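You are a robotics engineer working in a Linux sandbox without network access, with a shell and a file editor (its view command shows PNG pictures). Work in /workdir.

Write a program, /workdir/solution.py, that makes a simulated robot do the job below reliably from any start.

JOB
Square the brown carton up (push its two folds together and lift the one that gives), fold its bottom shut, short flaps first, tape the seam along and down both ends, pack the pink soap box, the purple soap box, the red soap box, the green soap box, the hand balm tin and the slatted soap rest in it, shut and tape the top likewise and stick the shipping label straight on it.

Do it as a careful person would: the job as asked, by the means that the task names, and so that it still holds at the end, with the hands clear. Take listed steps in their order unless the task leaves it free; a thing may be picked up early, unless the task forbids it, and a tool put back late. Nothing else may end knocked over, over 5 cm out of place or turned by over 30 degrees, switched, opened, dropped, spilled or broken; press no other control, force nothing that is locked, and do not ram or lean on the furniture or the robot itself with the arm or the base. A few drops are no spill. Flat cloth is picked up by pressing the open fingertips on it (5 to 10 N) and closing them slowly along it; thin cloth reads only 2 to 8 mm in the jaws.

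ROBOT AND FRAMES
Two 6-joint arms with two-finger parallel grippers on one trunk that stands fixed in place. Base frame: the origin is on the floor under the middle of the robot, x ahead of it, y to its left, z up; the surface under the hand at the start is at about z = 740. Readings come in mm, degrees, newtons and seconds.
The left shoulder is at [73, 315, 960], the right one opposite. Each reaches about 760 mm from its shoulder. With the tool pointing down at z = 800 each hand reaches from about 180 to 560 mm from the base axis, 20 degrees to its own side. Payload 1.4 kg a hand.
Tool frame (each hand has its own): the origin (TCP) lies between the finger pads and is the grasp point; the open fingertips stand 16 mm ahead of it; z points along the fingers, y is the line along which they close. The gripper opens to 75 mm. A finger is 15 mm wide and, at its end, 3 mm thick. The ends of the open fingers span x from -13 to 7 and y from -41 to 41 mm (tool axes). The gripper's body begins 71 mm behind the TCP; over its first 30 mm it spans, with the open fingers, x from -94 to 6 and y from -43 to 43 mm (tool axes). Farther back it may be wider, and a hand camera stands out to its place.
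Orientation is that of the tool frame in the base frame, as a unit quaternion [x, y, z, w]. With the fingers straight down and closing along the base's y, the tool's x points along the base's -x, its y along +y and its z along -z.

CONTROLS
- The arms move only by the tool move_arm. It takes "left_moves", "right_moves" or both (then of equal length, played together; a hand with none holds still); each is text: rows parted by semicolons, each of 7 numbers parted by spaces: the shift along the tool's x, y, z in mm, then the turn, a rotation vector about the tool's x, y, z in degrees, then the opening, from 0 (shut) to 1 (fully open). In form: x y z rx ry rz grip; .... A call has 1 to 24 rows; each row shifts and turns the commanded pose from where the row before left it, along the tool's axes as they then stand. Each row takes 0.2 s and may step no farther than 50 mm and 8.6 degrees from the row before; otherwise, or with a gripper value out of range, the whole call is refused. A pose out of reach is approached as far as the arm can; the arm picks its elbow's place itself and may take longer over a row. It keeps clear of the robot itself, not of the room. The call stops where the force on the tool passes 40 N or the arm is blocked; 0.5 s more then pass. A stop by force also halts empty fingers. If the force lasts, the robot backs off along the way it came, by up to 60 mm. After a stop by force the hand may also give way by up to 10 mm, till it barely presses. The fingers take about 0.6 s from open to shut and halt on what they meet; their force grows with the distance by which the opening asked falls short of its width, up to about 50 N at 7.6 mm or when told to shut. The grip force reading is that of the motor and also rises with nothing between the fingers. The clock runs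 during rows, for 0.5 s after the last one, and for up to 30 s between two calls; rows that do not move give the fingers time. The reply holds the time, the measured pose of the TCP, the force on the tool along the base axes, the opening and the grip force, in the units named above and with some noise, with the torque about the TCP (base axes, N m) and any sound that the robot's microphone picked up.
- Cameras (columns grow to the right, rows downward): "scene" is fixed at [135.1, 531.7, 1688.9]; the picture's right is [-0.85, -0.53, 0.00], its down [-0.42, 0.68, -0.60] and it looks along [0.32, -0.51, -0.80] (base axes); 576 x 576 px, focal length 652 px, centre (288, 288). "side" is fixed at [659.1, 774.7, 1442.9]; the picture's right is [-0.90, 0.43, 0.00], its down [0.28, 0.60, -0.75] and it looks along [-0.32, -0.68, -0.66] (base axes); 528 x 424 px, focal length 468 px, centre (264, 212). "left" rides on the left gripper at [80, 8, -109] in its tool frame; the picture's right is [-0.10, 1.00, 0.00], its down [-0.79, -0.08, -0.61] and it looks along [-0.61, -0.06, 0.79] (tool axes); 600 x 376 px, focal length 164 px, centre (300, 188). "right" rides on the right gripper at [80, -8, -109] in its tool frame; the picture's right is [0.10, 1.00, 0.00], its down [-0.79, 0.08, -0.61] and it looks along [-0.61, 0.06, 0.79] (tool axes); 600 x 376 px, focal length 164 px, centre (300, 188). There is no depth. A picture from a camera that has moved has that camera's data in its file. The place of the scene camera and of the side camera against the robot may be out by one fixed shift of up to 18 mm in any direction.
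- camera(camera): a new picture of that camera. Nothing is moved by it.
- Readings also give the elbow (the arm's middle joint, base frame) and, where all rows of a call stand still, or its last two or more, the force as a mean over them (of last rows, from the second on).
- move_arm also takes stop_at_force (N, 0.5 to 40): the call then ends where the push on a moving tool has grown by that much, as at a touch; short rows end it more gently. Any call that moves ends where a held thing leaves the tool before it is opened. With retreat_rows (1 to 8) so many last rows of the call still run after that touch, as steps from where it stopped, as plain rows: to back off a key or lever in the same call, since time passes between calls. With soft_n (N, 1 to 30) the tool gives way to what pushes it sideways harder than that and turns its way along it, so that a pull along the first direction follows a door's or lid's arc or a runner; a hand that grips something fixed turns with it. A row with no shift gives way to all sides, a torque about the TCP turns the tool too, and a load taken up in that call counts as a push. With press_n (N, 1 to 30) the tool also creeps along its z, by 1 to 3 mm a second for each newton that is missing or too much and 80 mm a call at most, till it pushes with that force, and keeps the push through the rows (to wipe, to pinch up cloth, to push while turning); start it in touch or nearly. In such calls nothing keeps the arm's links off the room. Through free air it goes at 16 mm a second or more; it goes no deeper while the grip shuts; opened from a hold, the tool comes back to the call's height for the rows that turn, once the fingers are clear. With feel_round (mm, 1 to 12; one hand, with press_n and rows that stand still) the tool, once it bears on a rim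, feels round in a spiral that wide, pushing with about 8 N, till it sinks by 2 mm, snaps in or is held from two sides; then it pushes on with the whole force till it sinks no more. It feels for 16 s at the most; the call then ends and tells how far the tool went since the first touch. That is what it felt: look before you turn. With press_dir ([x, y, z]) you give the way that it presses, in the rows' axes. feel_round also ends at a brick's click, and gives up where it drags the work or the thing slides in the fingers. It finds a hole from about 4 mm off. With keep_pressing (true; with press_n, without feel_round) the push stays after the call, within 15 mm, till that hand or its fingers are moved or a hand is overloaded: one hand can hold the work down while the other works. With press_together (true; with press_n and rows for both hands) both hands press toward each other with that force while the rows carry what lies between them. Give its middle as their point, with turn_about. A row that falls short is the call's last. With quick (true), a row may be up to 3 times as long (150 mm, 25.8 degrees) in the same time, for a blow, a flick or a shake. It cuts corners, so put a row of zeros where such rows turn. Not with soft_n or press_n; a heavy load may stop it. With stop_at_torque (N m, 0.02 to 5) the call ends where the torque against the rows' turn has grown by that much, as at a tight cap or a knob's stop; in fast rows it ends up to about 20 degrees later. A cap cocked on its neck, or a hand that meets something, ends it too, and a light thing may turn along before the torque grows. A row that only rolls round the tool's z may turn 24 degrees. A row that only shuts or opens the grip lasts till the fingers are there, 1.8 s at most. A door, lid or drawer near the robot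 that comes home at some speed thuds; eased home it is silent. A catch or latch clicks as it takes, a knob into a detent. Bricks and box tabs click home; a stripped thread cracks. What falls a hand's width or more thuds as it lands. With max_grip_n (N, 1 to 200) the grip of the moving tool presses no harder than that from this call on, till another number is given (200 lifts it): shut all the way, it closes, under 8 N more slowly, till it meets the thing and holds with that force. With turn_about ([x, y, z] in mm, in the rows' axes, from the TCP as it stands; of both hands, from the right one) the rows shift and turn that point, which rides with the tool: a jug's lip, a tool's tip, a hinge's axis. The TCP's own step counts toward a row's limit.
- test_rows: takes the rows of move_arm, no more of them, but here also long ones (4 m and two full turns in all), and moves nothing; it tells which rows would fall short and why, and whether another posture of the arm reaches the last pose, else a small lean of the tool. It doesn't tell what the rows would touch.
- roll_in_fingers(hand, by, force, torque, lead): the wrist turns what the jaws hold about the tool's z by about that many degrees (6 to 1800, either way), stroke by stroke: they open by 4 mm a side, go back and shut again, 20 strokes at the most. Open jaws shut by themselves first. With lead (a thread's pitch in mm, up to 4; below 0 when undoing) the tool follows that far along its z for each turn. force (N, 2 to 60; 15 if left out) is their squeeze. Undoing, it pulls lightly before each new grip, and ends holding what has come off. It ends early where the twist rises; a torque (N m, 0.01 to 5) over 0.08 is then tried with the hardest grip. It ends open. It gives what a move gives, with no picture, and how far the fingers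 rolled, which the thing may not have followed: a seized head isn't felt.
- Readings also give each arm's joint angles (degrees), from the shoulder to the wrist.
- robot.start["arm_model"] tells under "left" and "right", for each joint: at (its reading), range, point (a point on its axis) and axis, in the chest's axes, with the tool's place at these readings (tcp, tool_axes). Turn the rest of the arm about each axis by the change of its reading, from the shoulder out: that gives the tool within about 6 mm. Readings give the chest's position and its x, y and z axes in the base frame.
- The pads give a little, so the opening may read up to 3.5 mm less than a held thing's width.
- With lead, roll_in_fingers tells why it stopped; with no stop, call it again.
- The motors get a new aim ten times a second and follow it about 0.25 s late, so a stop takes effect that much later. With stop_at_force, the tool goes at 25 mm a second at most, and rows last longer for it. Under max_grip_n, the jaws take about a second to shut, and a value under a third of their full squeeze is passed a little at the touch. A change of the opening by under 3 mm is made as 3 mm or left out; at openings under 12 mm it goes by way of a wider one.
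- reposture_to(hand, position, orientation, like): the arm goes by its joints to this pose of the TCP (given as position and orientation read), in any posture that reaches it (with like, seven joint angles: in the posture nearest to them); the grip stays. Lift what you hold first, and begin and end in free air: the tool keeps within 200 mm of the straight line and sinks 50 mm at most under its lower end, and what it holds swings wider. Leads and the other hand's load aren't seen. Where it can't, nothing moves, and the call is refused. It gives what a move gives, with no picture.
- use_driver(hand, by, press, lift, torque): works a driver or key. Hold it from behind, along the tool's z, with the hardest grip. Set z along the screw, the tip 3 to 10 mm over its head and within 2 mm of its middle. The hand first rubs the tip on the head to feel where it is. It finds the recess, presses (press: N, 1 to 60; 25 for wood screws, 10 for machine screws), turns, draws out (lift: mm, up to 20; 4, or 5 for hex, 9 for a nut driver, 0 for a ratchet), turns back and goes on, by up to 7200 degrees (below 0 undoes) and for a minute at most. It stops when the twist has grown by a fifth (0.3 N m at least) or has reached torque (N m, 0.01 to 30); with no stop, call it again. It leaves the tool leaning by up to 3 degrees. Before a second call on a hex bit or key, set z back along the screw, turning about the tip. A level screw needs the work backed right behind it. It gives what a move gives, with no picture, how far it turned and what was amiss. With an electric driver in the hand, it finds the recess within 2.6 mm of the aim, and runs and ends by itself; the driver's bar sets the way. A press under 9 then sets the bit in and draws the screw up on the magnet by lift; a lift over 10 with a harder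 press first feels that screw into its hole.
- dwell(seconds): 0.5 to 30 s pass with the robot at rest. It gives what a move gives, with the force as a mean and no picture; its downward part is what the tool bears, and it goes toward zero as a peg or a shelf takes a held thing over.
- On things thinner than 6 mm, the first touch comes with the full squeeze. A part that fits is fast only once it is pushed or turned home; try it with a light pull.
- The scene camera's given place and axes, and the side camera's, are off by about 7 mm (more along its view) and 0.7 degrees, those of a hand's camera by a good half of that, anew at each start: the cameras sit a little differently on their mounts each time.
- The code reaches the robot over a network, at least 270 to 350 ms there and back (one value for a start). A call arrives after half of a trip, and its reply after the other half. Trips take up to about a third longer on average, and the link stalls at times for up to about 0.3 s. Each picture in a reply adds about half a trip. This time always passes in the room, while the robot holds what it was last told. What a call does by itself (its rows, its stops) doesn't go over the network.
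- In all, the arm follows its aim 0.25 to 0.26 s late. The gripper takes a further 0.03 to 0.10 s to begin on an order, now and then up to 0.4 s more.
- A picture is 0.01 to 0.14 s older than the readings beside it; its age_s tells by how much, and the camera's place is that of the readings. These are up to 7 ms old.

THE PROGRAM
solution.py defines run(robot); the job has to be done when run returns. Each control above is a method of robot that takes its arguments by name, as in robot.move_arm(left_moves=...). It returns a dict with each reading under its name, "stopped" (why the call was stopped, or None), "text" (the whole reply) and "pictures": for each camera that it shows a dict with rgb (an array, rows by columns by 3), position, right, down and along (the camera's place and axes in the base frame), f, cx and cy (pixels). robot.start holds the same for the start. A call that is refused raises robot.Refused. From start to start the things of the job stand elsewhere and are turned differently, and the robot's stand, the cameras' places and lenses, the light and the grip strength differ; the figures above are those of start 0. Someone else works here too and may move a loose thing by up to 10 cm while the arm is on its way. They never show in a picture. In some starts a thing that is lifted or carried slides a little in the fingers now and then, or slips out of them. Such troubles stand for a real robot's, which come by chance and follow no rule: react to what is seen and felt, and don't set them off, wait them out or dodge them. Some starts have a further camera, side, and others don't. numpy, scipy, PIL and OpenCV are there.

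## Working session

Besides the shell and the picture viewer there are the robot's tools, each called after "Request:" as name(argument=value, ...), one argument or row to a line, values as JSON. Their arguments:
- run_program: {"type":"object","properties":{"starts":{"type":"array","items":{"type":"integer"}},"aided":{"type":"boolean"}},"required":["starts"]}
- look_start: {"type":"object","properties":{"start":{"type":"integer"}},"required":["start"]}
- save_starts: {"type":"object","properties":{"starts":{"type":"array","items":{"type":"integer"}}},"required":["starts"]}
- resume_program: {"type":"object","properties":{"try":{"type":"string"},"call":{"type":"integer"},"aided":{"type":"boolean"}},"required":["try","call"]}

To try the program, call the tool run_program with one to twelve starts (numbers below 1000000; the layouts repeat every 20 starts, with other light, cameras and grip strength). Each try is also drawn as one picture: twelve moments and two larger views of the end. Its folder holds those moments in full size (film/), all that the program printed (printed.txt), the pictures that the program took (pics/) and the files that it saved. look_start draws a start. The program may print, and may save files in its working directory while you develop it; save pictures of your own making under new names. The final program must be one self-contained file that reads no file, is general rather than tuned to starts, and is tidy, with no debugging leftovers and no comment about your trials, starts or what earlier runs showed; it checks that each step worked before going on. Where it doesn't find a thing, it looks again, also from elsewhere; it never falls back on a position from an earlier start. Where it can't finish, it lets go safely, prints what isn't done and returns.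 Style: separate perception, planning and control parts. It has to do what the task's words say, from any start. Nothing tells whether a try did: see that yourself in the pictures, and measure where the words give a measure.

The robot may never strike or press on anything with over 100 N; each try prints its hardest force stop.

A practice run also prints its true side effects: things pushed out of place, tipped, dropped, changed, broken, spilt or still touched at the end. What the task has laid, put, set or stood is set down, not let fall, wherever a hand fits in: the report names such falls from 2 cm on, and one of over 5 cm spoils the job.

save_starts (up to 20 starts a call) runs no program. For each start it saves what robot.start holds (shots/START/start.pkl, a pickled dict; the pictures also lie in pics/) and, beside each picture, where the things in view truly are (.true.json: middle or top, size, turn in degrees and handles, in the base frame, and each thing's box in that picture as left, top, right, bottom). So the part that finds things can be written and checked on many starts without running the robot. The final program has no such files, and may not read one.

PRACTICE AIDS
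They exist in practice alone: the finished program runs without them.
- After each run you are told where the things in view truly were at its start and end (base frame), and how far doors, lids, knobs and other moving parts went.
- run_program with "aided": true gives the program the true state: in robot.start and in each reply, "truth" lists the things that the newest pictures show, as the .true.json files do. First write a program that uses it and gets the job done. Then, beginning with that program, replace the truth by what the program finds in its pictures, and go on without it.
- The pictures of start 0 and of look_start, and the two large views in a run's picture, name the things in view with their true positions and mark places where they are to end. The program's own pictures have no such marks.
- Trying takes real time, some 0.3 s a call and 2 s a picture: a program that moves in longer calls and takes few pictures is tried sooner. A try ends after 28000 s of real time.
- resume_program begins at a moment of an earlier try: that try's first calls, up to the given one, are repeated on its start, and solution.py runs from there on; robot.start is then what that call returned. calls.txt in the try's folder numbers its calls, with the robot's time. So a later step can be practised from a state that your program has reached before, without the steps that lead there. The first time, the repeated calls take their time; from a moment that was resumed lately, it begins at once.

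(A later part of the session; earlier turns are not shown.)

```bash
cd /workdir && cat src/f_* src/g_* src/h_*
```

```text
# --------------------------------------------------------------------------------------
# Planning: ways through the room
# --------------------------------------------------------------------------------------
def route(arm, start, goal, opening, obstacles, other_arm, held=(), room_wanted=22.0):
    """Poses from start to goal that keep the arm and what it holds (balls in the tool frame) clear,
    and by how many mm the best way found falls short of that."""

    def gap(q):
        pose = arm.at(q)
        balls = np.vstack([arm_balls(arm.hand, pose, opening), placed(pose, held)])
        return min(obstacles.gap(balls), ball_gap(balls, other_arm) - 15)

    q0, q1 = arm.joints(start), arm.joints(goal)
    if q0 is None or q1 is None:
        return [goal], 0.0
    gap0, gap1 = gap(q0), gap(q1)
    chance = np.random.default_rng(0)
    best, least = None, np.inf
    for trial in range(400):
        spread = vec(12, 14, 14, 14, 8, 8) * min(1.8, 0.4 + trial / 40)
        parts = np.sort(chance.uniform(0, 1, 0 if trial == 0 else 1 if trial < 80 else 2))
        vias = [np.clip(q0 + (q1 - q0) * t + chance.normal(size=6) * spread, JOINT_LOW + 5, JOINT_HIGH - 5)
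                for t in parts]
        knots = [q0, *vias, q1]
        way = np.vstack([np.linspace(a, b, int(np.abs((b - a) * (1.5, 1.5, 1, 1, 1, 0.7)).max() / 6) + 2)[1:]
                         for a, b in zip(knots, knots[1:])])
        short = 0.0
        for i in chance.permutation(len(way)):
            wanted = min(room_wanted, gap0 - 1 + 4 * (i + 1), gap1 - 1 + 4 * (len(way) - 1 - i))
            short = max(short, wanted - gap(way[i]))
            if short >= least:
                break
        if short < least:
            best, least = way, short
        if least == 0:
            break
    return [arm.at(q) for q in best[:-1]] + [goal], least


def parked(hand):
    return tip_pose(vec(290, 350 * SIDE[hand], 1010), rot(Y, -12) @ DOWN)


def survey_poses(hand):
    """Views of the table from postures unlike enough to show all of an arm's errors."""
    postures = ((-24, -8, 100, 68, 0, -24), (-9, -9, 133, 22, 21, 42), (-3, 42, 75, 75, -43, 2),
                (-1, 7, 123, 79, -39, -81), (-57, -27, 160, -10, 6, -64), (-53, 22, 97, 68, 40, -37),
                (-61, 14, 110, 65, 25, 105))
    mirror = vec(SIDE[hand], 1, 1, 1, SIDE[hand], SIDE[hand])
    return [arm_chain(hand, mirror * posture)[0] for posture in postures]


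# --------------------------------------------------------------------------------------
# Planning: how the hands take and push things
# --------------------------------------------------------------------------------------
FINGER_GIVE = 0.25  # mm for each newton by which a fingertip bends away unread
SQUEEZE = 28.0
FOLD_OPENING = {"left": 0.0, "right": 50.0}
FOLD_TIP = {"left": vec(0, 0, FINGERTIP), "right": vec(0, -FOLD_OPENING["right"] / 2, FINGERTIP)}
FOLD_LEAN = {"left": 30.0, "right": 18.0}


def at_fold(place, hand, y, z, push=(0, 0, 0), lean=None):
    """A fingertip at a fold of the lying carton, leaning toward it. Of the right hand it is the outer one."""
    point = place(0, y, z)
    R = place.R @ rot(Y, -np.interp(z, (60, 160), (0, 8))) @ rot(X, -SIDE[hand] * (lean or FOLD_LEAN[hand])) @ DOWN
    return under_load(hand, tip_pose(point, R, FOLD_TIP[hand]), (place.R @ push, point))


def right_fold(shear, below):
    """(y, z) of a point just below the fold that swings up as the carton opens."""
    return 3 - FOLD_LEFT - 160 * cos(shear), 160 * sin(shear) - below


def on_flat_carton(place, z, push=0.0):
    """The right fingertips on top of the flat carton."""
    point = place(0, FOLD_RIGHT + 85, z)
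    return under_load("right", tip_pose(point, place.R @ rot(Y, -10) @ DOWN), (-push * Z, point))


def tumble_poses(hand, tube, goal, pitch, skew, along):
    """A pinch on the lying tube's upper near flap that stands it up at goal: the tool's poses, step by step."""
    lying = Pose(Z * (HALF_WIDTH + CARD / 2))
    R = rot(Z, -SIDE[hand] * skew) @ rot(X, 90 * SIDE[hand]) @ TOOL_AT_ZERO
    hold = tip_pose(vec(-LONG_HINGE - 40, along, HALF_WIDTH), R)
    poses = [(tube @ lying @ hold).turned(tube.R @ rot(Y, pitch) @ tube.R.T, (tube @ lying)(-LONG_HINGE - 50, 0, HALF_WIDTH))]
    for tilt, lift in ((pitch + 4, 4), (30, 12), (45, 15), (60, 15), (75, 15), (92, 18), (92, 0)):
        height = ON_FLAPS * sin(tilt) + (HALF_WIDTH + CARD / 2) * abs(cos(min(tilt, 90))) + lift
        poses.append(tube.toward(goal, min(1, (tilt - pitch) / (90 - pitch))) @ Pose(height * Z, rot(Y, tilt)) @ hold)
    return poses


def pinching(carton, which, angle, along, tilt, depth=35.0):
    """A pinch on a flap from its edge, this far along it, with the hand leaning toward that end."""
    flap = carton.flap(which, angle)
    return flap @ tip_pose(vec(0, along, FLAP - depth), rot(Z, -math.copysign(90, tilt)) @ rot(Y, -abs(tilt)) @ DOWN)


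# The edge of a finger that can bear on a flap: the tip's two corners, then the hollow back up to the hand.
FINGER_EDGE = np.array([(7, 0, 16)] + [(np.interp(z, (-55, -52, -46, -36, -25, -12, 2, 16),
                                                  (-94, -76, -58, -41, -29, -21, -16, -13)), 0, z)
                                       for z in np.linspace(16, -55, 40)])
PUSH_TIP = vec(-3, 0, FINGERTIP)
SHORT_OF, LONG_OF = {"left": LEFT, "right": RIGHT}, {"left": FAR, "right": NEAR}


def against(flap, R, radius, gap):
    """The tool pose, turned as R, whose fingers bear on the flap's outer face with their tips this far from the crease."""
    edge = (FINGER_EDGE - PUSH_TIP) @ R.T @ flap.R
    nearest = edge[edge[:, 2] + radius <= FLAP + 1, 0].min()
    return tip_pose(flap(gap - nearest, 0, radius), R, PUSH_TIP)


def on_short_flap(carton, hand, angle, gap=0.0):
    """The left hand comes with the back of its fingers down, so that it can go on to hold both flaps."""
    if hand == "left":
        R = rot(Y, -np.interp(angle, (30, 90), (25, 15))) @ rot(Z, 90) @ rot(Y, np.interp(angle, (20, 70), (30, 41)))
    else:
        R = rot(Z, 90) @ rot(Y, -np.interp(angle, (25, 90), (20, 50)))
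    return against(carton.flap(SHORT_OF[hand], angle), carton.place.R @ R @ DOWN, 66, gap)


def on_long_flap(carton, hand, angle, gap=0.0):
    ahead = np.interp(angle, (20, 80), (20, 10)) if hand == "left" else 0
    lean = np.interp(angle, (30, 65), (29, 45))
    R = rot(Z, -90) @ rot(Y, -ahead) @ rot(X, -SIDE[hand] * lean) @ rot(Z, -SIDE[hand] * 90)
    return against(carton.flap(LONG_OF[hand], angle), carton.place.R @ R @ DOWN, 64, gap)


def across_short_flaps(carton, y, height, lean, pushes=(0, 0), x=-17.0):
    """The left fingers' backs as a bar: the tips at y on one short flap, the roots on the other."""
    R = carton.place.R @ rot(Y, -12) @ rot(Z, 90) @ rot(Y, lean) @ DOWN
    tip, root = (carton.place(x, y + back, carton.short_hinge + height) for back in (0, 106))
    return under_load("left", tip_pose(tip, R, (-13, 0, FINGERTIP)), (-pushes[0] * Z, tip), (-pushes[1] * Z, root))


def far_flap_pinch(carton, angle):
    return pinching(carton, FAR, angle, -70, -40, 38)


def near_flap_pinch(carton, angle):
    return pinching(carton, NEAR, angle, -35, -30, 38)


def astride_seam(carton, height, push=0.0):
    """The left fingertips on both long flaps, toward the end where the tape arrives last."""
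    point = carton.place(0, 55, carton.top + height)
    R = carton.place.R @ rot(X, -30) @ rot(Z, -90) @ DOWN
    return under_load("left", tip_pose(point, R, (7, 0, FINGERTIP)), (-push * Z, point))


def beside_seam(carton, height, push=0.0):
    """The left fingertips on one long flap, out of the gun's way."""
    point = carton.place(60, 30, carton.top + height)
    R = carton.place.R @ rot(Y, 35) @ rot(X, -10) @ rot(Z, -90) @ DOWN
    return under_load("left", tip_pose(point, R, (7, 0, FINGERTIP)), (-push * Z, point))


# The right hand's two holds on the gun's handle: the one that reaches it where it is kept, and the one for taping.
CARRY_HOLD = Pose((20, 0, -4), DOWN)
TAPING_HOLD = Pose((45, 0, -4), rot(Y, -15) @ np.diag([1.0, -1, -1]))
GUN_BALLS = np.array([(-45, 0, 0, 18), (-15, 0, 0, 18), (232, -31, 0, 30), (205, -15, 0, 34), (130, 25, 0, 36)]
                     + [(*(ROLL[:2] + 34 * vec(cos(a), sin(a))), z, 20) for a in range(0, 360, 45) for z in (-9, 9)], float)


def with_gun(gun, hold, push=(0, 0, 0)):
    """What the right hand aims at to hold the gun in this pose, with the roller pushing."""
    return under_load("right", gun @ hold, (GUN_WEIGHT * Z, gun.apply(GUN_MASS_CENTRE)), (vec(*push), gun.apply(ROLLER)))


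def gun_on(carton, y, height, tilt, x=0.0):
    """The gun head down, its roller across the seam at y and this high over the top, its handle tilted forward."""
    R = carton.place.R @ rot(X, -tilt) @ np.c_[-Z, -Y, -X]
    return Pose(carton.place(x, y, carton.top + height) - R @ ROLLER, R)


# --------------------------------------------------------------------------------------
# Planning: where on the bench to do each step
# --------------------------------------------------------------------------------------
class Planner:
    """Picks places and holds that leave the joints and the other things the most room.
    A move is (hand, pose, opening) and maybe the balls of what the hand holds."""

    def __init__(self, arms, room):
        self.arms, self.room = arms, room

    def ease(self, moves, obstacles, floor=-np.inf, sweep=()):
        """1 where there is ample room for all moves and for the balls of sweep, below 0 where there is none."""
        worst = min(1.0, obstacles.gap(sweep) / 15) if len(sweep) else 1.0
        for hand, pose, opening, *held in moves:
            if worst <= floor:
                break
            worst = min(worst, self.arms[hand].margin(pose) / 12)
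            if worst > floor:
                worst = min(worst, obstacles.gap(np.vstack([arm_balls(hand, pose, opening), placed(pose, held)])) / 20)
        return worst

    def best(self, options, moves, but=("carton",), cost=lambda option: 0.0, sweep=lambda option: ()):
        """The option whose ease is greatest once its cost is taken off, and that ease."""
        obstacles = self.room.obstacles("table", *but)
        chosen, merit = None, -np.inf
        for option in sorted(options, key=cost):
            if 1 - cost(option) <= merit:
                break
            rating = self.ease(moves(option), obstacles, merit + cost(option), sweep(option)) - cost(option)
            if rating > merit:
                chosen, merit = option, rating
        return chosen, merit + cost(chosen)

    def place(self, usual, span, turns, moves, sweep, step=15.0):
        """The easiest place near the usual one."""
        line = np.arange(-span, span + 0.1, step)
        options = [upright(usual.p + (x, y, 0), usual.yaw + turn) for x in line for y in line for turn in turns]
        return self.best(options, moves, sweep=sweep, cost=lambda place: apart(place, usual) / 400)[0]

    def look_pose(self, hand, target, distance, elevation, other_arm):
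        """A pose from which the hand's camera sees the target past the fingers, from its own side if it can."""
        def pose(option):
            bearing, rise, roll, farther = option
            facing = rot(Z, -SIDE[hand] * bearing) @ rot(Y, min(elevation + rise, 90) - 90)
            R = facing @ rot(Z, roll) @ rot(Y, 10) @ DOWN
            return Pose(target + facing @ Z * (distance + farther) - R @ self.arms[hand].mount.p, R)

        options = [option for option in itertools.product(range(-30, 121, 15), (-20, -10, 0, 10), (-30, 0, 30), (-40, 0, 60))
                   if ball_gap(placed(pose(option), (0, 0, -70, 110)), other_arm) > 20]
        option, _ = self.best(options, lambda o: [(hand, pose(o), 0)], but=(),
                              cost=lambda o: abs(o[0] - 45) / 200 + abs(o[1]) / 80 + abs(o[2]) / 300 + abs(o[3]) / 400)
        return pose(option)

    def squaring_place(self, flat):
        def moves(place):
            yield "left", at_fold(place, "left", FOLD_LEFT + 8, 15), 0
            yield "right", at_fold(place, "right", FOLD_RIGHT - 8, 15), FOLD_OPENING["right"]
            yield "left", at_fold(place, "left", FOLD_LEFT - 10, 30, (0, -SQUEEZE, 0)), 0
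            yield "right", at_fold(place, "right", FOLD_RIGHT + 10, 30, (0, SQUEEZE, 0)), FOLD_OPENING["right"]
            for shear in (90, 140):
                y, z = right_fold(shear, 14)
                yield "right", at_fold(place, "right", y - sidestep(place), z), FOLD_OPENING["right"]

        tips = [(0, FOLD_LEFT + 13, 3, 0), (0, FOLD_RIGHT - 13, 3, 0)]
        rim = [(x, y, 3, -12) for x in (-131, -65, 65, 131) for y in (FOLD_LEFT, FOLD_RIGHT)]
        sweep = lambda place: placed(place, tips + rim)
        if flat.p[0] > 355 and self.ease(moves(flat), self.room.obstacles("table", "carton"), sweep=sweep(flat)) > 0.55:
            return flat
        options = [upright((x, flat.p[1] + y, TABLE), turn)
                   for x in range(365, 450, 15) for y in range(-100, 101, 5) for turn in (-6, 0, 6)]
        return self.best(options, moves, sweep=sweep, cost=lambda place: apart(place, flat) / 400)[0]

    def tumble(self, tube, goal):
        def poses(option):
            way = tumble_poses(option[0], tube, goal, *option[1:])
            return [way[0] @ Pose(-55 * Z), *way, way[-1] @ Pose(-55 * Z)]

        options = itertools.product(HANDS, (6, 12, 18, 24), (20, 30, 40), (-20, 0, 20))
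        option, _ = self.best(options, lambda o: ((o[0], pose, 40) for pose in poses(o)),
                              cost=lambda o: o[1] / 60 + abs(o[3]) / 200)
        return option[0], poses(option)

    def taping_place(self, carton):
        return self.place(upright((415, -25, TABLE), 65), 75, range(-15, 16, 5),
                          lambda place: taping_moves(carton.at(place)), footprint)

    def folding_place(self, carton):
        return self.place(upright((375, 0, TABLE), -20), 75, range(-18, 25, 6),
                          lambda place: folding_moves(carton.at(place)), footprint)


def sidestep(flat):
    """How far the carton is pushed to the right as it opens, to bring it to the middle of the bench."""
    return float(np.clip(flat.p[1], 50, 130))


def footprint(place, radius=143.0):
    """Balls round all that the standing carton may sweep as it turns."""
    return np.array([(*(place.p + (radius * cos(a), radius * sin(a), 3)), 0) for a in range(0, 360, 20)])


def folding_moves(carton):
    yield "right", far_flap_pinch(carton, 60), 0
    yield "left", across_short_flaps(carton, -50, 0, 38, (4, 4)), 0
    for hand in HANDS:
        for angle, gap in ((0, 40), (45, -10), (92, -5)):
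            yield hand, on_short_flap(carton, hand, angle, gap), 20
    yield "right", far_flap_pinch(carton, 0) @ Pose(-50 * Z), 45
    yield "right", far_flap_pinch(carton, 0), 45
    yield "left", near_flap_pinch(carton, 0) @ Pose(-50 * Z), 45
    yield "left", near_flap_pinch(carton, 0), 45


def taping_moves(carton):
    held = placed(TAPING_HOLD.inv(), GUN_BALLS)
    for y, height, tilt in ((-145, -42, 0), (-122, 18, 0), (115, -46, 46), (78, 14, 42), (150, -45, 25)):
        yield "right", with_gun(gun_on(carton, y, height, tilt), TAPING_HOLD), HANDLE_WIDTH, *held
    for angle in (0, 35):
        yield "left", near_flap_pinch(carton, angle), 0
    for hand in HANDS:
        for angle, gap in ((15, 40), (55, -10), (94, -5)):
            yield hand, on_long_flap(carton, hand, angle, gap), 50
    yield "left", astride_seam(carton, 60), 68
    yield "left", astride_seam(carton, 0, 24), 35
    yield "left", beside_seam(carton, 0, 22), 0


# --------------------------------------------------------------------------------------
# Control: the arms
# --------------------------------------------------------------------------------------
class Trouble(Exception):
    """A step didn't work."""


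class Arms:
    """Moves the hands through true poses in the base frame and keeps their readings."""

    def __init__(self, robot):
        self.robot = robot
        self.reading = robot.start
        self.heard = []
        self.told = {hand: self.read_pose(hand) for hand in HANDS}
        self.opening = {hand: min(self.width(hand), FULL_OPENING) for hand in HANDS}
        self.model = {hand: Arm(hand, self.told[hand].inv() @ camera_pose(robot.start["pictures"][hand]))
                      for hand in HANDS}

    def read_pose(self, hand):
        turn = Rotation.from_quat(self.reading[hand + "_orientation"])
        return Pose(self.reading[hand + "_position"], turn.as_matrix())

    def pose(self, hand):
        return self.model[hand].true(self.read_pose(hand))

    def aim(self, hand):
        return self.model[hand].true(self.told[hand])

    def tip(self, hand):
        return self.pose(hand)(0, 0, FINGERTIP)

    def force(self, hand):
        return vec(*self.reading[hand + "_ft_force"])

    def width(self, hand):
        return self.reading[hand + "_gripper_width"]

    def balls(self, hand):
        return arm_balls(hand, self.pose(hand), self.width(hand))

    def move(self, ways, openings=None, step=40.0, turn=8.0, **options):
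        """Leads each hand through its pose or list of poses, in time with the other.
        False if it ended early at a touch that the options asked for."""
        ways = {hand: [self.model[hand].to_read(pose) for pose in ([way] if isinstance(way, Pose) else way)]
                for hand, way in ways.items()}
        self.opening.update(openings or {})
        rows = {hand: [] for hand in ways}
        last = dict(self.told)
        for goals in zip(*ways.values()):
            legs = [(hand, last[hand], goal) for hand, goal in zip(ways, goals)]
            count = max(max(np.linalg.norm(b.p - a.p) / step, np.linalg.norm(rotvec(a.R.T @ b.R)) / turn)
                        for _, a, b in legs)
            count = max(1, math.ceil(count - 1e-6))
            for hand, a, b in legs:
                rows[hand] += [a.toward(b, (i + 1) / count) for i in range(count)]
                last[hand] = b
        for first in range(0, len(next(iter(rows.values()))), 24):
            moves = {hand + "_moves": self._rows(hand, rows[hand][first:first + 24]) for hand in ways}
            self._take(self.robot.move_arm(**moves, **options))
            if self.reading["stopped"] or "out of reach" in self.reading["text"]:
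                self.resync(*ways)
                if "stop_at_force" in options:
                    return False
                raise Trouble(f"a move ended early ({self.reading['stopped'] or 'out of reach'})")
        return True

    def go(self, hand, way, opening=None, **options):
        return self.move({hand: way}, None if opening is None else {hand: opening}, **options)

    def grip(self, hand, opening, **options):
        self.opening[hand] = opening
        self._take(self.robot.move_arm(**{hand + "_moves": self._rows(hand, [self.told[hand]])}, **options))
        return self.width(hand)

    def dwell(self, seconds):
        self._take(self.robot.dwell(seconds=seconds))

    def resync(self, *hands):
        """Takes where the hands are for what they were told: true after a stop and in free air."""
        for hand in hands:
            self.told[hand] = self.read_pose(hand)

    def picture(self, hand):
        return self.robot.camera(camera=hand)["pictures"][hand]

    def _take(self, reading):
        self.reading = reading
        for line in reading["text"].splitlines():
            if line.startswith("heard:"):
                self.heard += [sound.strip() for sound in line[6:].split(",")]

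    def _rows(self, hand, poses):
        rows = []
        for pose in poses:
            leg = self.told[hand].inv() @ pose
            numbers = (*leg.p, *rotvec(leg.R), self.opening[hand] / FULL_OPENING)
            rows.append(" ".join(f"{number:.4f}" for number in numbers))
            self.told[hand] = pose
        return ";".join(rows)
```

```bash
cd /workdir && cat src/i_* src/j_* src/y_*
```

```text
# --------------------------------------------------------------------------------------
# Control: moving and looking
# --------------------------------------------------------------------------------------
SURE = 0.55


class Cell:
    """The robot at its bench, with what it knows of the things there."""

    def __init__(self, robot):
        self.arms, self.room = Arms(robot), Room()
        self.plan = Planner(self.arms.model, self.room)
        self.grey = dict.fromkeys(HANDS)
        self.carton = self.shear = self.gun_home = None

    def travel(self, hand, goal, opening=None, held=(), but=(), aim=lambda pose: pose):
        """Takes a hand to goal through free air. aim makes up for a load."""
        arms = self.arms
        width = max(arms.width(hand), opening or 0)
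        way, short = route(arms.model[hand], arms.pose(hand), goal, width, self.room.obstacles(*but),
                           arms.balls(other(hand)), held)
        if short: log(f"   route {hand} short {short:.0f}")  #DEV
        if short > 20:
            raise Trouble(f"no free way for the {hand} hand")
        arms.go(hand, [aim(pose) for pose in way], opening, step=48, turn=8.5)

    def park(self, *hands):
        for hand in hands:
            if apart(self.arms.pose(hand), parked(hand)) > 20:
                self.travel(hand, parked(hand))

    def view(self, hand):
        arms = self.arms
        view = View(arms.picture(hand), arms.model[hand], arms.width(hand), arms.balls(other(hand)), self.grey[hand])
        self.grey[hand] = view.grey
        keep_view(view)  #DEV
        return view

    def look(self, target, hands=HANDS, distance=340.0, elevation=50.0):
        for hand in hands:
            self.travel(hand, self.plan.look_pose(hand, target, distance, elevation, self.arms.balls(other(hand))), 0)
        return [self.view(hand) for hand in hands]

    def look_for(self, what, target, finder, hands=HANDS, distance=340.0):
        """Looks till finder(views, span) is sure: first near the target, then farther round and from elsewhere."""
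        for span, farther, elevation in ((45, 0, 50), (135, 60, 70), (225, 90, 40)):
            views = self.look(target, hands, distance + farther, elevation)
            if finder(views, span) >= SURE or finder(views, span + 90) >= SURE:
                return views
        raise Trouble(f"the {what} can't be found")

    def touch(self, hand, beyond):
        """Moves toward beyond till the hand touches something. Gives its pose there."""
        self.arms.go(hand, beyond, stop_at_force=4)
        return self.arms.pose(hand)

    def pinch(self, hand, what, least, most, force=200):
        width = self.arms.grip(hand, 0, max_grip_n=force)
        if not least <= width <= most:
            raise Trouble(f"the {what} isn't in the fingers")
        return width

    def note_lying(self, views, span, shears=None):
        place, shear, sure = find_lying(views, self.room.poses["carton"], shears or (self.shear,), span,
                                        self.room.without("table", "carton"))
        log(f"   lying {fp(place)} shear {shear:.0f} sure {sure:.2f}"); truth(self, None)  #DEV
        if sure >= SURE:
            self.set_lying(place, shear)
        return sure

    def set_lying(self, place, shear):
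        self.shear = shear
        self.room.put("carton", place, lying_carton(place, shear))

    def note_standing(self, views, span):
        carton, sure = find_standing(views, self.carton, span, self.room.without("table", "carton"))
        log(f"   standing {fp(carton.place)} flaps {np.round(carton.flaps)} sure {sure:.2f}"); truth(self, None)  #DEV
        if sure >= SURE:
            self.set_standing(carton)
        return sure

    def set_standing(self, carton):
        self.carton = carton
        self.room.put("carton", carton.place, carton.solids())

    def look_at_carton(self):
        self.look_for("carton", self.carton.place(0, 0, self.carton.middle + 30), self.note_standing)
        return self.carton


# --------------------------------------------------------------------------------------
# Control: the steps of the job
# --------------------------------------------------------------------------------------
def survey(cell):
    """Looks over the bench from many postures, to find the things and how the arms truly stand."""
    cell.room.solids["unknown"] = [Solid(Pose((450, 0, TABLE + 55)), (700, 1400, 90)),
                                   Solid(Pose((700, 0, 900), rot(Y, SHEET_LEAN)), (100, 900, 500))]
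    cell.park("left")
    views = []
    for hand in reversed(HANDS):
        for pose in survey_poses(hand):
            cell.travel(hand, pose, 0)
            views.append(cell.view(hand))
        cell.park(hand)
    cell.room.remove("unknown")
    sure = map_bench(views, cell.arms.model, cell.room)
    log("   sure", np.array(sure) * 10); log_things(cell)  #DEV
    if min(sure) < 0.3:
        raise Trouble("not all things on the bench can be made out")
    cell.shear = FLAT_SHEAR


def look_at_lying(cell, shears):
    middle = cell.room.poses["carton"](0, -80 * cos(cell.shear), 80 * sin(cell.shear))
    cell.look_for("carton", middle, lambda views, span: cell.note_lying(views, span, shears))
    return cell.room.poses["carton"]


def slide_flat_carton(cell):
    """Slides the flat carton till a fingertip fits at each fold."""
    for _ in range(4):
        flat = cell.room.poses["carton"]
        goal = cell.plan.squaring_place(flat)
        log("   squaring place", fp(goal))  #DEV
        if apart(flat, goal) < 8:
            return
        cell.park("left")
        cell.travel("right", on_flat_carton(flat, 50), FULL_OPENING)
        cell.arms.go("right", [on_flat_carton(flat, 12), on_flat_carton(flat, 6, 10)], step=12)
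        lead = 6 * unit(goal.p - flat.p + 0.01)
        cell.arms.go("right", [on_flat_carton(goal.shifted(lead), 6, 10), on_flat_carton(goal, 8),
                               on_flat_carton(goal, 50)], step=12, turn=3)
        cell.set_lying(goal, cell.shear)
        look_at_lying(cell, (FLAT_SHEAR,))


def square_up(cell):
    """Opens the flat carton, and bends it well past square so that it springs back to square."""
    arms = cell.arms
    if cell.shear < 12:
        slide_flat_carton(cell)
    flat = cell.room.poses["carton"]
    fold_y, fold_z = right_fold(cell.shear, 0)
    cell.travel("left", at_fold(flat, "left", FOLD_LEFT + 20, 110, lean=15), FOLD_OPENING["left"])
    cell.travel("right", at_fold(flat, "right", fold_y - 20, fold_z + 100), FOLD_OPENING["right"])
    if cell.note_lying([cell.view(hand) for hand in HANDS], 45) < SURE or apart(cell.room.poses["carton"], flat) > 15:
        raise Trouble("the carton has been moved")
    flat = cell.room.poses["carton"]
    left_y, right_y = FOLD_LEFT + 11, fold_y - 15

    def tip(hand):
        return flat.inv().apply(arms.pose(hand).apply(FOLD_TIP[hand]))

    def table_level(hand, y, lean):
        arms.go(hand, [at_fold(flat, hand, y, 40, lean=lean), at_fold(flat, hand, y, 14, lean=lean)], step=25)
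        cell.touch(hand, at_fold(flat, hand, y, -12, lean=lean))
        log("   level", hand, tip(hand))  #DEV
        if tip(hand)[2] > 4:
            raise Trouble("a fingertip doesn't get down to the table")
        return tip(hand)[2]

    def push(force, y, z, left_z, shift=0.0, down=0.0, step=10.0):
        give = FINGER_GIVE * force
        arms.move({"left": at_fold(flat, "left", FOLD_LEFT - give - shift, left_z, (0, -force, 0)),
                   "right": at_fold(flat, "right", y + give - shift, z, (0, force, -down))}, step=step)
        log(f"   push {force} y {y - shift:.0f} z {z:.0f}", tip("left"), tip("right"))  #DEV
        if tip("right")[1] > y - shift + 35 or tip("left")[1] < FOLD_LEFT - shift - 35:
            raise Trouble("a fingertip slid over a fold")

    low = table_level("left", left_y, 15) + 3
    arms.go("left", [at_fold(flat, "left", left_y, low, lean=15), at_fold(flat, "left", left_y - 4, low)])
    if cell.shear < 12:
        level = table_level("right", right_y, None) + 5
        arms.go("right", at_fold(flat, "right", right_y, level))
        for force, lift in ((0, 0), (10, 0), (20, 0), (SQUEEZE, 0), (SQUEEZE, 15), (SQUEEZE, 30)):
            push(force, FOLD_RIGHT - 1, level + lift, low, down=-force * lift / 380, step=8)
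        truth(cell, "lifted")  #DEV
    else:
        arms.go("right", at_fold(flat, "right", right_y, fold_z - cell.shear / 5), step=25)
    for shear, force in ((20, 10), (30, 5), (45, 3), (60, 3)):
        if shear > cell.shear:
            push(force, *right_fold(shear, shear / 5 - 4), low)
    aside = sidestep(flat)
    for shear, part in ((60, 0), (70, 0.5), (80, 1), (92, 1)):
        push(2, *right_fold(max(shear, cell.shear), 10), low + 11, part * aside, down=5 * (shear > 90))
    truth(cell, "up")  #DEV
    tube = flat @ Pose(-(aside + 4) * Y)
    arms.go("left", [at_fold(tube, "left", FOLD_LEFT + 40, 30), at_fold(tube, "left", FOLD_LEFT + 130, 130, lean=20)], step=25)
    arms.go("right", [at_fold(tube, "right", *right_fold(shear, 10), (0, 0, -4)) for shear in (105, 120, 130, 140)], step=10)
    arms.dwell(2)
    truth(cell, "over")  #DEV
    arms.go("right", [at_fold(tube, "right", *right_fold(shear, 4)) for shear in (130, 120, 110, 100, 90)]
            + [at_fold(tube, "right", *right_fold(90, -50))], step=15)
    cell.set_lying(tube, 87)
    look_at_lying(cell, (87,))
    if cell.shear < 80:
        raise Trouble("the carton sprang back")


def stand_up(cell):
    """Stands the squared carton on its top flaps, bottom up."""
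    arms, tube = cell.arms, cell.room.poses["carton"]
    carton = Carton(tube, on_flaps=True)
    carton = carton.at(cell.plan.folding_place(carton))
    hand, way = cell.plan.tumble(tube, carton.place)
    log("   tumble", hand, "to", fp(carton.place))  #DEV
    cell.park(other(hand))
    cell.travel(hand, way[0], 60)
    arms.go(hand, way[1], step=15)
    cell.pinch(hand, "flap", 1.5, 6)
    truth(cell, "pinched")  #DEV
    arms.go(hand, way[2:-2], step=20, turn=6)
    truth(cell, "hanging")  #DEV
    arms.go(hand, way[-2], step=8)
    arms.grip(hand, 30)
    arms.go(hand, way[-1], step=25)
    cell.set_standing(carton)
    cell.look_at_carton()


def push_flaps(cell, which, pose, angles):
    """Folds two flaps at once through these angles. Each hand aims ahead by as much as it was seen to lag."""
    arms, carton = cell.arms, cell.carton
    lead = {hand: np.zeros(3) for hand in HANDS}
    for last, angle in zip(angles, angles[1:]):
        axes = {hand: carton.flap(which[hand], angle).R for hand in HANDS}
        arms.move({hand: [pose(carton, hand, part).shifted(axes[hand] @ lead[hand]) for part in ((last + angle) / 2, angle)]
                   for hand in HANDS}, step=15)
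        for hand in HANDS:
            lag = pose(carton, hand, angle).apply(PUSH_TIP) - arms.pose(hand).apply(PUSH_TIP)
            lead[hand] += axes[hand].T @ lag * (1 if angle < 45 else 0.7)
            lead[hand] *= min(1, 35 / np.linalg.norm(lead[hand]))
        log(f"   flaps {angle}", *lead.values()); truth(cell, "")  #DEV


def fold_short_flaps(cell):
    """Folds the short flaps in, and the far long flap over them far enough to keep them down."""
    arms, carton = cell.arms, cell.carton
    for hand in HANDS:
        cell.travel(hand, on_short_flap(carton, hand, 0, 40).shifted(15 * Z), 20)
    arms.move({hand: on_short_flap(carton, hand, 0, 18) for hand in HANDS})
    push_flaps(cell, SHORT_OF, on_short_flap, (0, 15, 27, 40, 55, 72, 91))
    arms.move({"right": arms.aim("right").shifted(carton.place.R @ (25 * X)),
               "left": across_short_flaps(carton, 47, 3, 28, (4, 0), x=-5)}, {"left": 0}, step=15)
    arms.go("left", [across_short_flaps(carton, y, height, lean) for y, height, lean in ((22, 7, 28), (-47, 9, 30), (-47, 1, 32))],
            step=15)
    arms.go("left", across_short_flaps(carton, -47, -1, 38, (4, 4)), turn=4)
    truth(cell, "bar")  #DEV
    pressing = arms.pose("right")
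    arms.go("right", [pressing.shifted(carton.place.R @ away) for away in ((0, -25, 30), (0, -70, 100))], step=25)
    arms.go("right", [far_flap_pinch(carton, 0) @ Pose(-60 * Z), far_flap_pinch(carton, 0)], 45, step=25)
    cell.pinch("right", "flap", 1.5, 6)
    arms.go("right", [far_flap_pinch(carton, angle) for angle in (15, 30, 45)], turn=5)
    truth(cell, "t45")  #DEV
    arms.go("left", [across_short_flaps(carton, -47, 22, 35), across_short_flaps(carton, -20, 100, 30, x=-30)], step=25)
    arms.go("right", far_flap_pinch(carton, 60), turn=5)
    arms.dwell(5)
    truth(cell, "t60")  #DEV
    arms.go("right", far_flap_pinch(carton, 35))
    arms.grip("right", 25)
    arms.go("right", far_flap_pinch(carton, 33) @ Pose(-70 * Z))
    cell.set_standing(carton.at(flaps=(0, 31, 85, 85)))
    cell.look_at_carton()


def turn_to_tape(cell):
    """Takes the carton by its near flap to where it is taped, and bends that flap over its crease's stiff start."""
    arms, carton = cell.arms, cell.carton
    goal = cell.plan.taping_place(carton)
    log("   taping place", fp(goal))  #DEV
    cell.park("right")
    hold = near_flap_pinch(carton, carton.flaps[NEAR])
    cell.travel("left", hold @ Pose(-60 * Z), 45)
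    arms.go("left", hold, step=25)
    cell.pinch("left", "flap", 1.5, 6)
    arms.go("left", [near_flap_pinch(carton.at(carton.place.toward(goal, part).shifted(2 * Z)), 0)
                     for part in np.linspace(0, 1.03, 9)[1:]], step=20, turn=5)
    carton = carton.at(goal)
    truth(cell, "turned")  #DEV
    arms.go("left", [near_flap_pinch(carton, angle) for angle in (0, 12, 24, 35)], turn=5)
    arms.dwell(3)
    truth(cell, "t35")  #DEV
    arms.go("left", near_flap_pinch(carton, 20))
    arms.grip("left", 20)
    arms.go("left", near_flap_pinch(carton, 20) @ Pose(-70 * Z))
    cell.set_standing(carton.at(flaps=(18, 26, 84, 84)))
    cell.look_at_carton()


def fold_long_flaps(cell):
    arms, carton = cell.arms, cell.carton
    for hand in HANDS:
        cell.travel(hand, on_long_flap(carton, hand, 15, 40).shifted(15 * Z), 50)
    arms.move({hand: on_long_flap(carton, hand, 15, 14) for hand in HANDS})
    push_flaps(cell, LONG_OF, on_long_flap, (15, 25, 35, 45, 57, 70, 83, 95))
    arms.dwell(8)
    arms.move({hand: [on_long_flap(carton, hand, angle, gap) for angle, gap in ((75, 3), (55, 3), (40, 3), (30, 35))]
               for hand in HANDS}, step=25)
    cell.set_standing(carton.at(flaps=(51, 51, 87, 87)))
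    cell.look_at_carton()


STEPS = [survey, square_up, stand_up, fold_short_flaps, turn_to_tape, fold_long_flaps]


# ---------------- development hooks ----------------
import pickle, time, traceback, glob, os
np.set_printoptions(precision=1,suppress=True,linewidth=250)
class D: f=None; n=0; seen={}; all={}; nv=0; step=''; aided=False; cell=None
def log(*a):
    if D.f is None: D.f=open('log.txt','w')
    print(*a,file=D.f,flush=True)
def fp(P): return f"({P.p[0]:.0f},{P.p[1]:.0f},{P.yaw:.1f})"
def freeze(o):
    if isinstance(o,dict): return {k:freeze(v) for k,v in o.items()}
    if type(o) in (list,tuple): return type(o)(freeze(v) for v in o)
    if type(o).__name__ in ('Pose','Solid','Room','Carton','Arm','View'): return {'__c':type(o).__name__,**freeze(o.__dict__)}
    return o
def thaw(o):
    if isinstance(o,dict):
        d={k:thaw(v) for k,v in o.items() if k!='__c'}
        if '__c' not in o: return d
        x=object.__new__(globals()[o['__c']]); x.__dict__.update(d); return x
    if type(o) in (list,tuple): return type(o)(thaw(v) for v in o)
    return o
def state(c): return freeze(dict(cell={k:v for k,v in c.__dict__.items() if k not in('arms','plan')},told=c.arms.told,opening=c.arms.opening,model=c.arms.model,n=D.n,all=D.all))
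def keep_view(v):
    pickle.dump(dict(view=freeze({k:x for k,x in v.__dict__.items()}),truth=D.seen,step=D.step,state=state(D.cell)),open(f'v{D.n:04d}_{v.hand[0]}.pkl','wb'))
class Spy:
    def __init__(s,r): s.r=r; s.start=r.start; s.Refused=r.Refused
    def __getattr__(s,k):
        def call(**kw):
            r=getattr(s.r,k)(**kw); D.n+=1
            if k=='camera':
                D.seen={t['name']:t for t in r.get('truth',[])}; D.all.update(D.seen)
            else:
                a=D.cell.arms
                with open('rec.pkl','ab') as f: pickle.dump(dict(n=D.n,step=D.step,aim={h:(a.told[h].p,a.told[h].R) for h in HANDS},**{q:v for q,v in r.items() if q not in('pictures','truth')}),f)
                extra=[l for l in r['text'].split('\n') if not l.startswith(('time_s','left_','right_','chest','stops so far','left joints','right joints'))]
                if extra and 'stop_at_force' not in kw: log(f'   TEXT[{D.n}]',[e[:160] for e in extra])
            return r
        return call
def true_carton(T):
    A=[];B=[]
    for w,(y,z) in {'front':(0,-81.7),'back':(0,81.7),'left':(111.7,0),'right':(-111.7,0)}.items():
        t=T.get('brown carton' if w=='front' else f'brown carton {w} wall')
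        if t: A.append((0,y,z)); B.append(t['centre'])
        for e,k in (('bottom',-1),('top',1)):
            t=T.get(f'brown carton {w} {e} flap')
            if t: A.append((k*(46.5 if y else 50.5),y,z)); B.append(t['pivot'])
    A=np.array(A,float);B=np.array(B,float)
    if len(A)<3: return None
    R=Rotation.align_vectors(B-B.mean(0),A-A.mean(0))[0].as_matrix(); return Pose(B.mean(0)-R@A.mean(0),R)
def truth(cell,tag,cam='scene'):
    """log the true carton; with a tag a scene picture is taken first"""
    if not D.aided: return
    if tag is not None:
        r=cell.arms.robot.camera(camera=cam)
        if tag: cv2.imwrite(f's{D.n:04d}_{tag}.jpg',r['pictures'][cam]['rgb'][...,::-1])
    T=D.seen; C=true_carton(T); lw=T.get('brown carton left wall',{}).get('now'); txt=''
    if C is not None and lw is not None and lw<75 or C is None:
        t=T.get('brown carton'); txt=f"front {t['centre']} {wrap(t['yaw']+90,180)}" if t else ''
    else:
        yaw=wrap(heading(C.R[:,1])-90,180) if abs(C.R[2,1])<.7 else heading(C.R[:,2])
        txt=f"({C.p[0]:.0f},{C.p[1]:.0f},{yaw:.1f}) z{C.p[2]-TABLE:.0f} up{C.R[2]*57}"
        if cell.carton is not None and abs(C.R[2,0])>.9:
            W=upright(C.p,cell.carton.place.yaw+wrap(yaw-cell.carton.place.yaw,180)).inv(); fl=['?']*4
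            for k,t in T.items():
                if 'flap' in k and 'carton' in k:
                    p=W.apply(t['pivot'])
                    if p[2]>0: fl[int(p[0]>0) if abs(p[0])>abs(p[1]) else 2+int(p[1]>0)]=f"{t['now']:.0f}"
            txt+=' flaps '+' '.join(fl)
        else: txt+=' '+' '.join(f"{''.join(w[0] for w in k[13:].split()).upper()}={t['now']:.0f}" for k,t in T.items() if 'flap' in k and 'carton' in k and abs(t['now'])>2 and abs(t['now']-90)>2)
    log(f"      [{D.n}] TRUE {tag or ''} {txt} shear {lw}")
def log_things(cell):
    o=[]
    for n,k,f in (('gun','red tape gun',lambda t:(t['handles'][0],t['yaw'])),('feeder','shipping label',lambda t:(t['centre'],t['yaw']+90)),('carton','brown carton',lambda t:(t['centre'],t['yaw']+90))):
        if k in D.all: p,y=f(D.all[k]); P=cell.room.poses[n]; o.append(f"{n} {fp(P)} err {np.r_[P.p[:2]-p[:2],wrap(P.yaw-y,180)]}")
    log('  ',*o)
def run(robot):
    D.aided='truth' in robot.start; first=0; ck=None
    if robot.start['time_s']>1:
        for f in sorted(glob.glob(f"/workdir/runs/*/ck_*_{robot.start['time_s']:.1f}.pkl")):
            c=pickle.load(open(f,'rb'))
            if np.allclose(c['at'],robot.start['left_position'],atol=1): ck=c
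        Arms.__init__=lambda s,r:s.__dict__.update(robot=r,reading=r.start,heard=[],**{k:thaw(ck[k]) for k in('told','opening','model')})
    cell=D.cell=Cell(Spy(robot))
    if ck:
        cell.__dict__.update(thaw(ck['cell'])); cell.plan.room=cell.room; first=ck['next']; D.n=ck['n']; D.all=ck['all']
    t0=time.time()
    try:
        for i,step in enumerate(STEPS[:globals().get('UPTO',99)]):
            if i<first: continue
            D.step=step.__name__; log(f"== {i} {D.step} [{D.n}] t={cell.arms.reading['time_s']} real {time.time()-t0:.0f}")
            do(cell,step) if 'do' in globals() else step(cell)
            cell.arms.dwell(.5); r=cell.arms.reading
            pickle.dump(dict(state(cell),next=i+1,at=r['left_position']),open(f"ck_{i:02d}_{r['time_s']:.1f}.pkl",'wb'))
        log(f"== END [{D.n}] t={cell.arms.reading['time_s']} real {time.time()-t0:.0f}")
    except Exception as e:
        log(f'!! [{D.n}]',repr(e),[f"{f.name}:{f.lineno}" for f in traceback.extract_tb(e.__traceback__)[1:]]); truth(cell,'fail')
```

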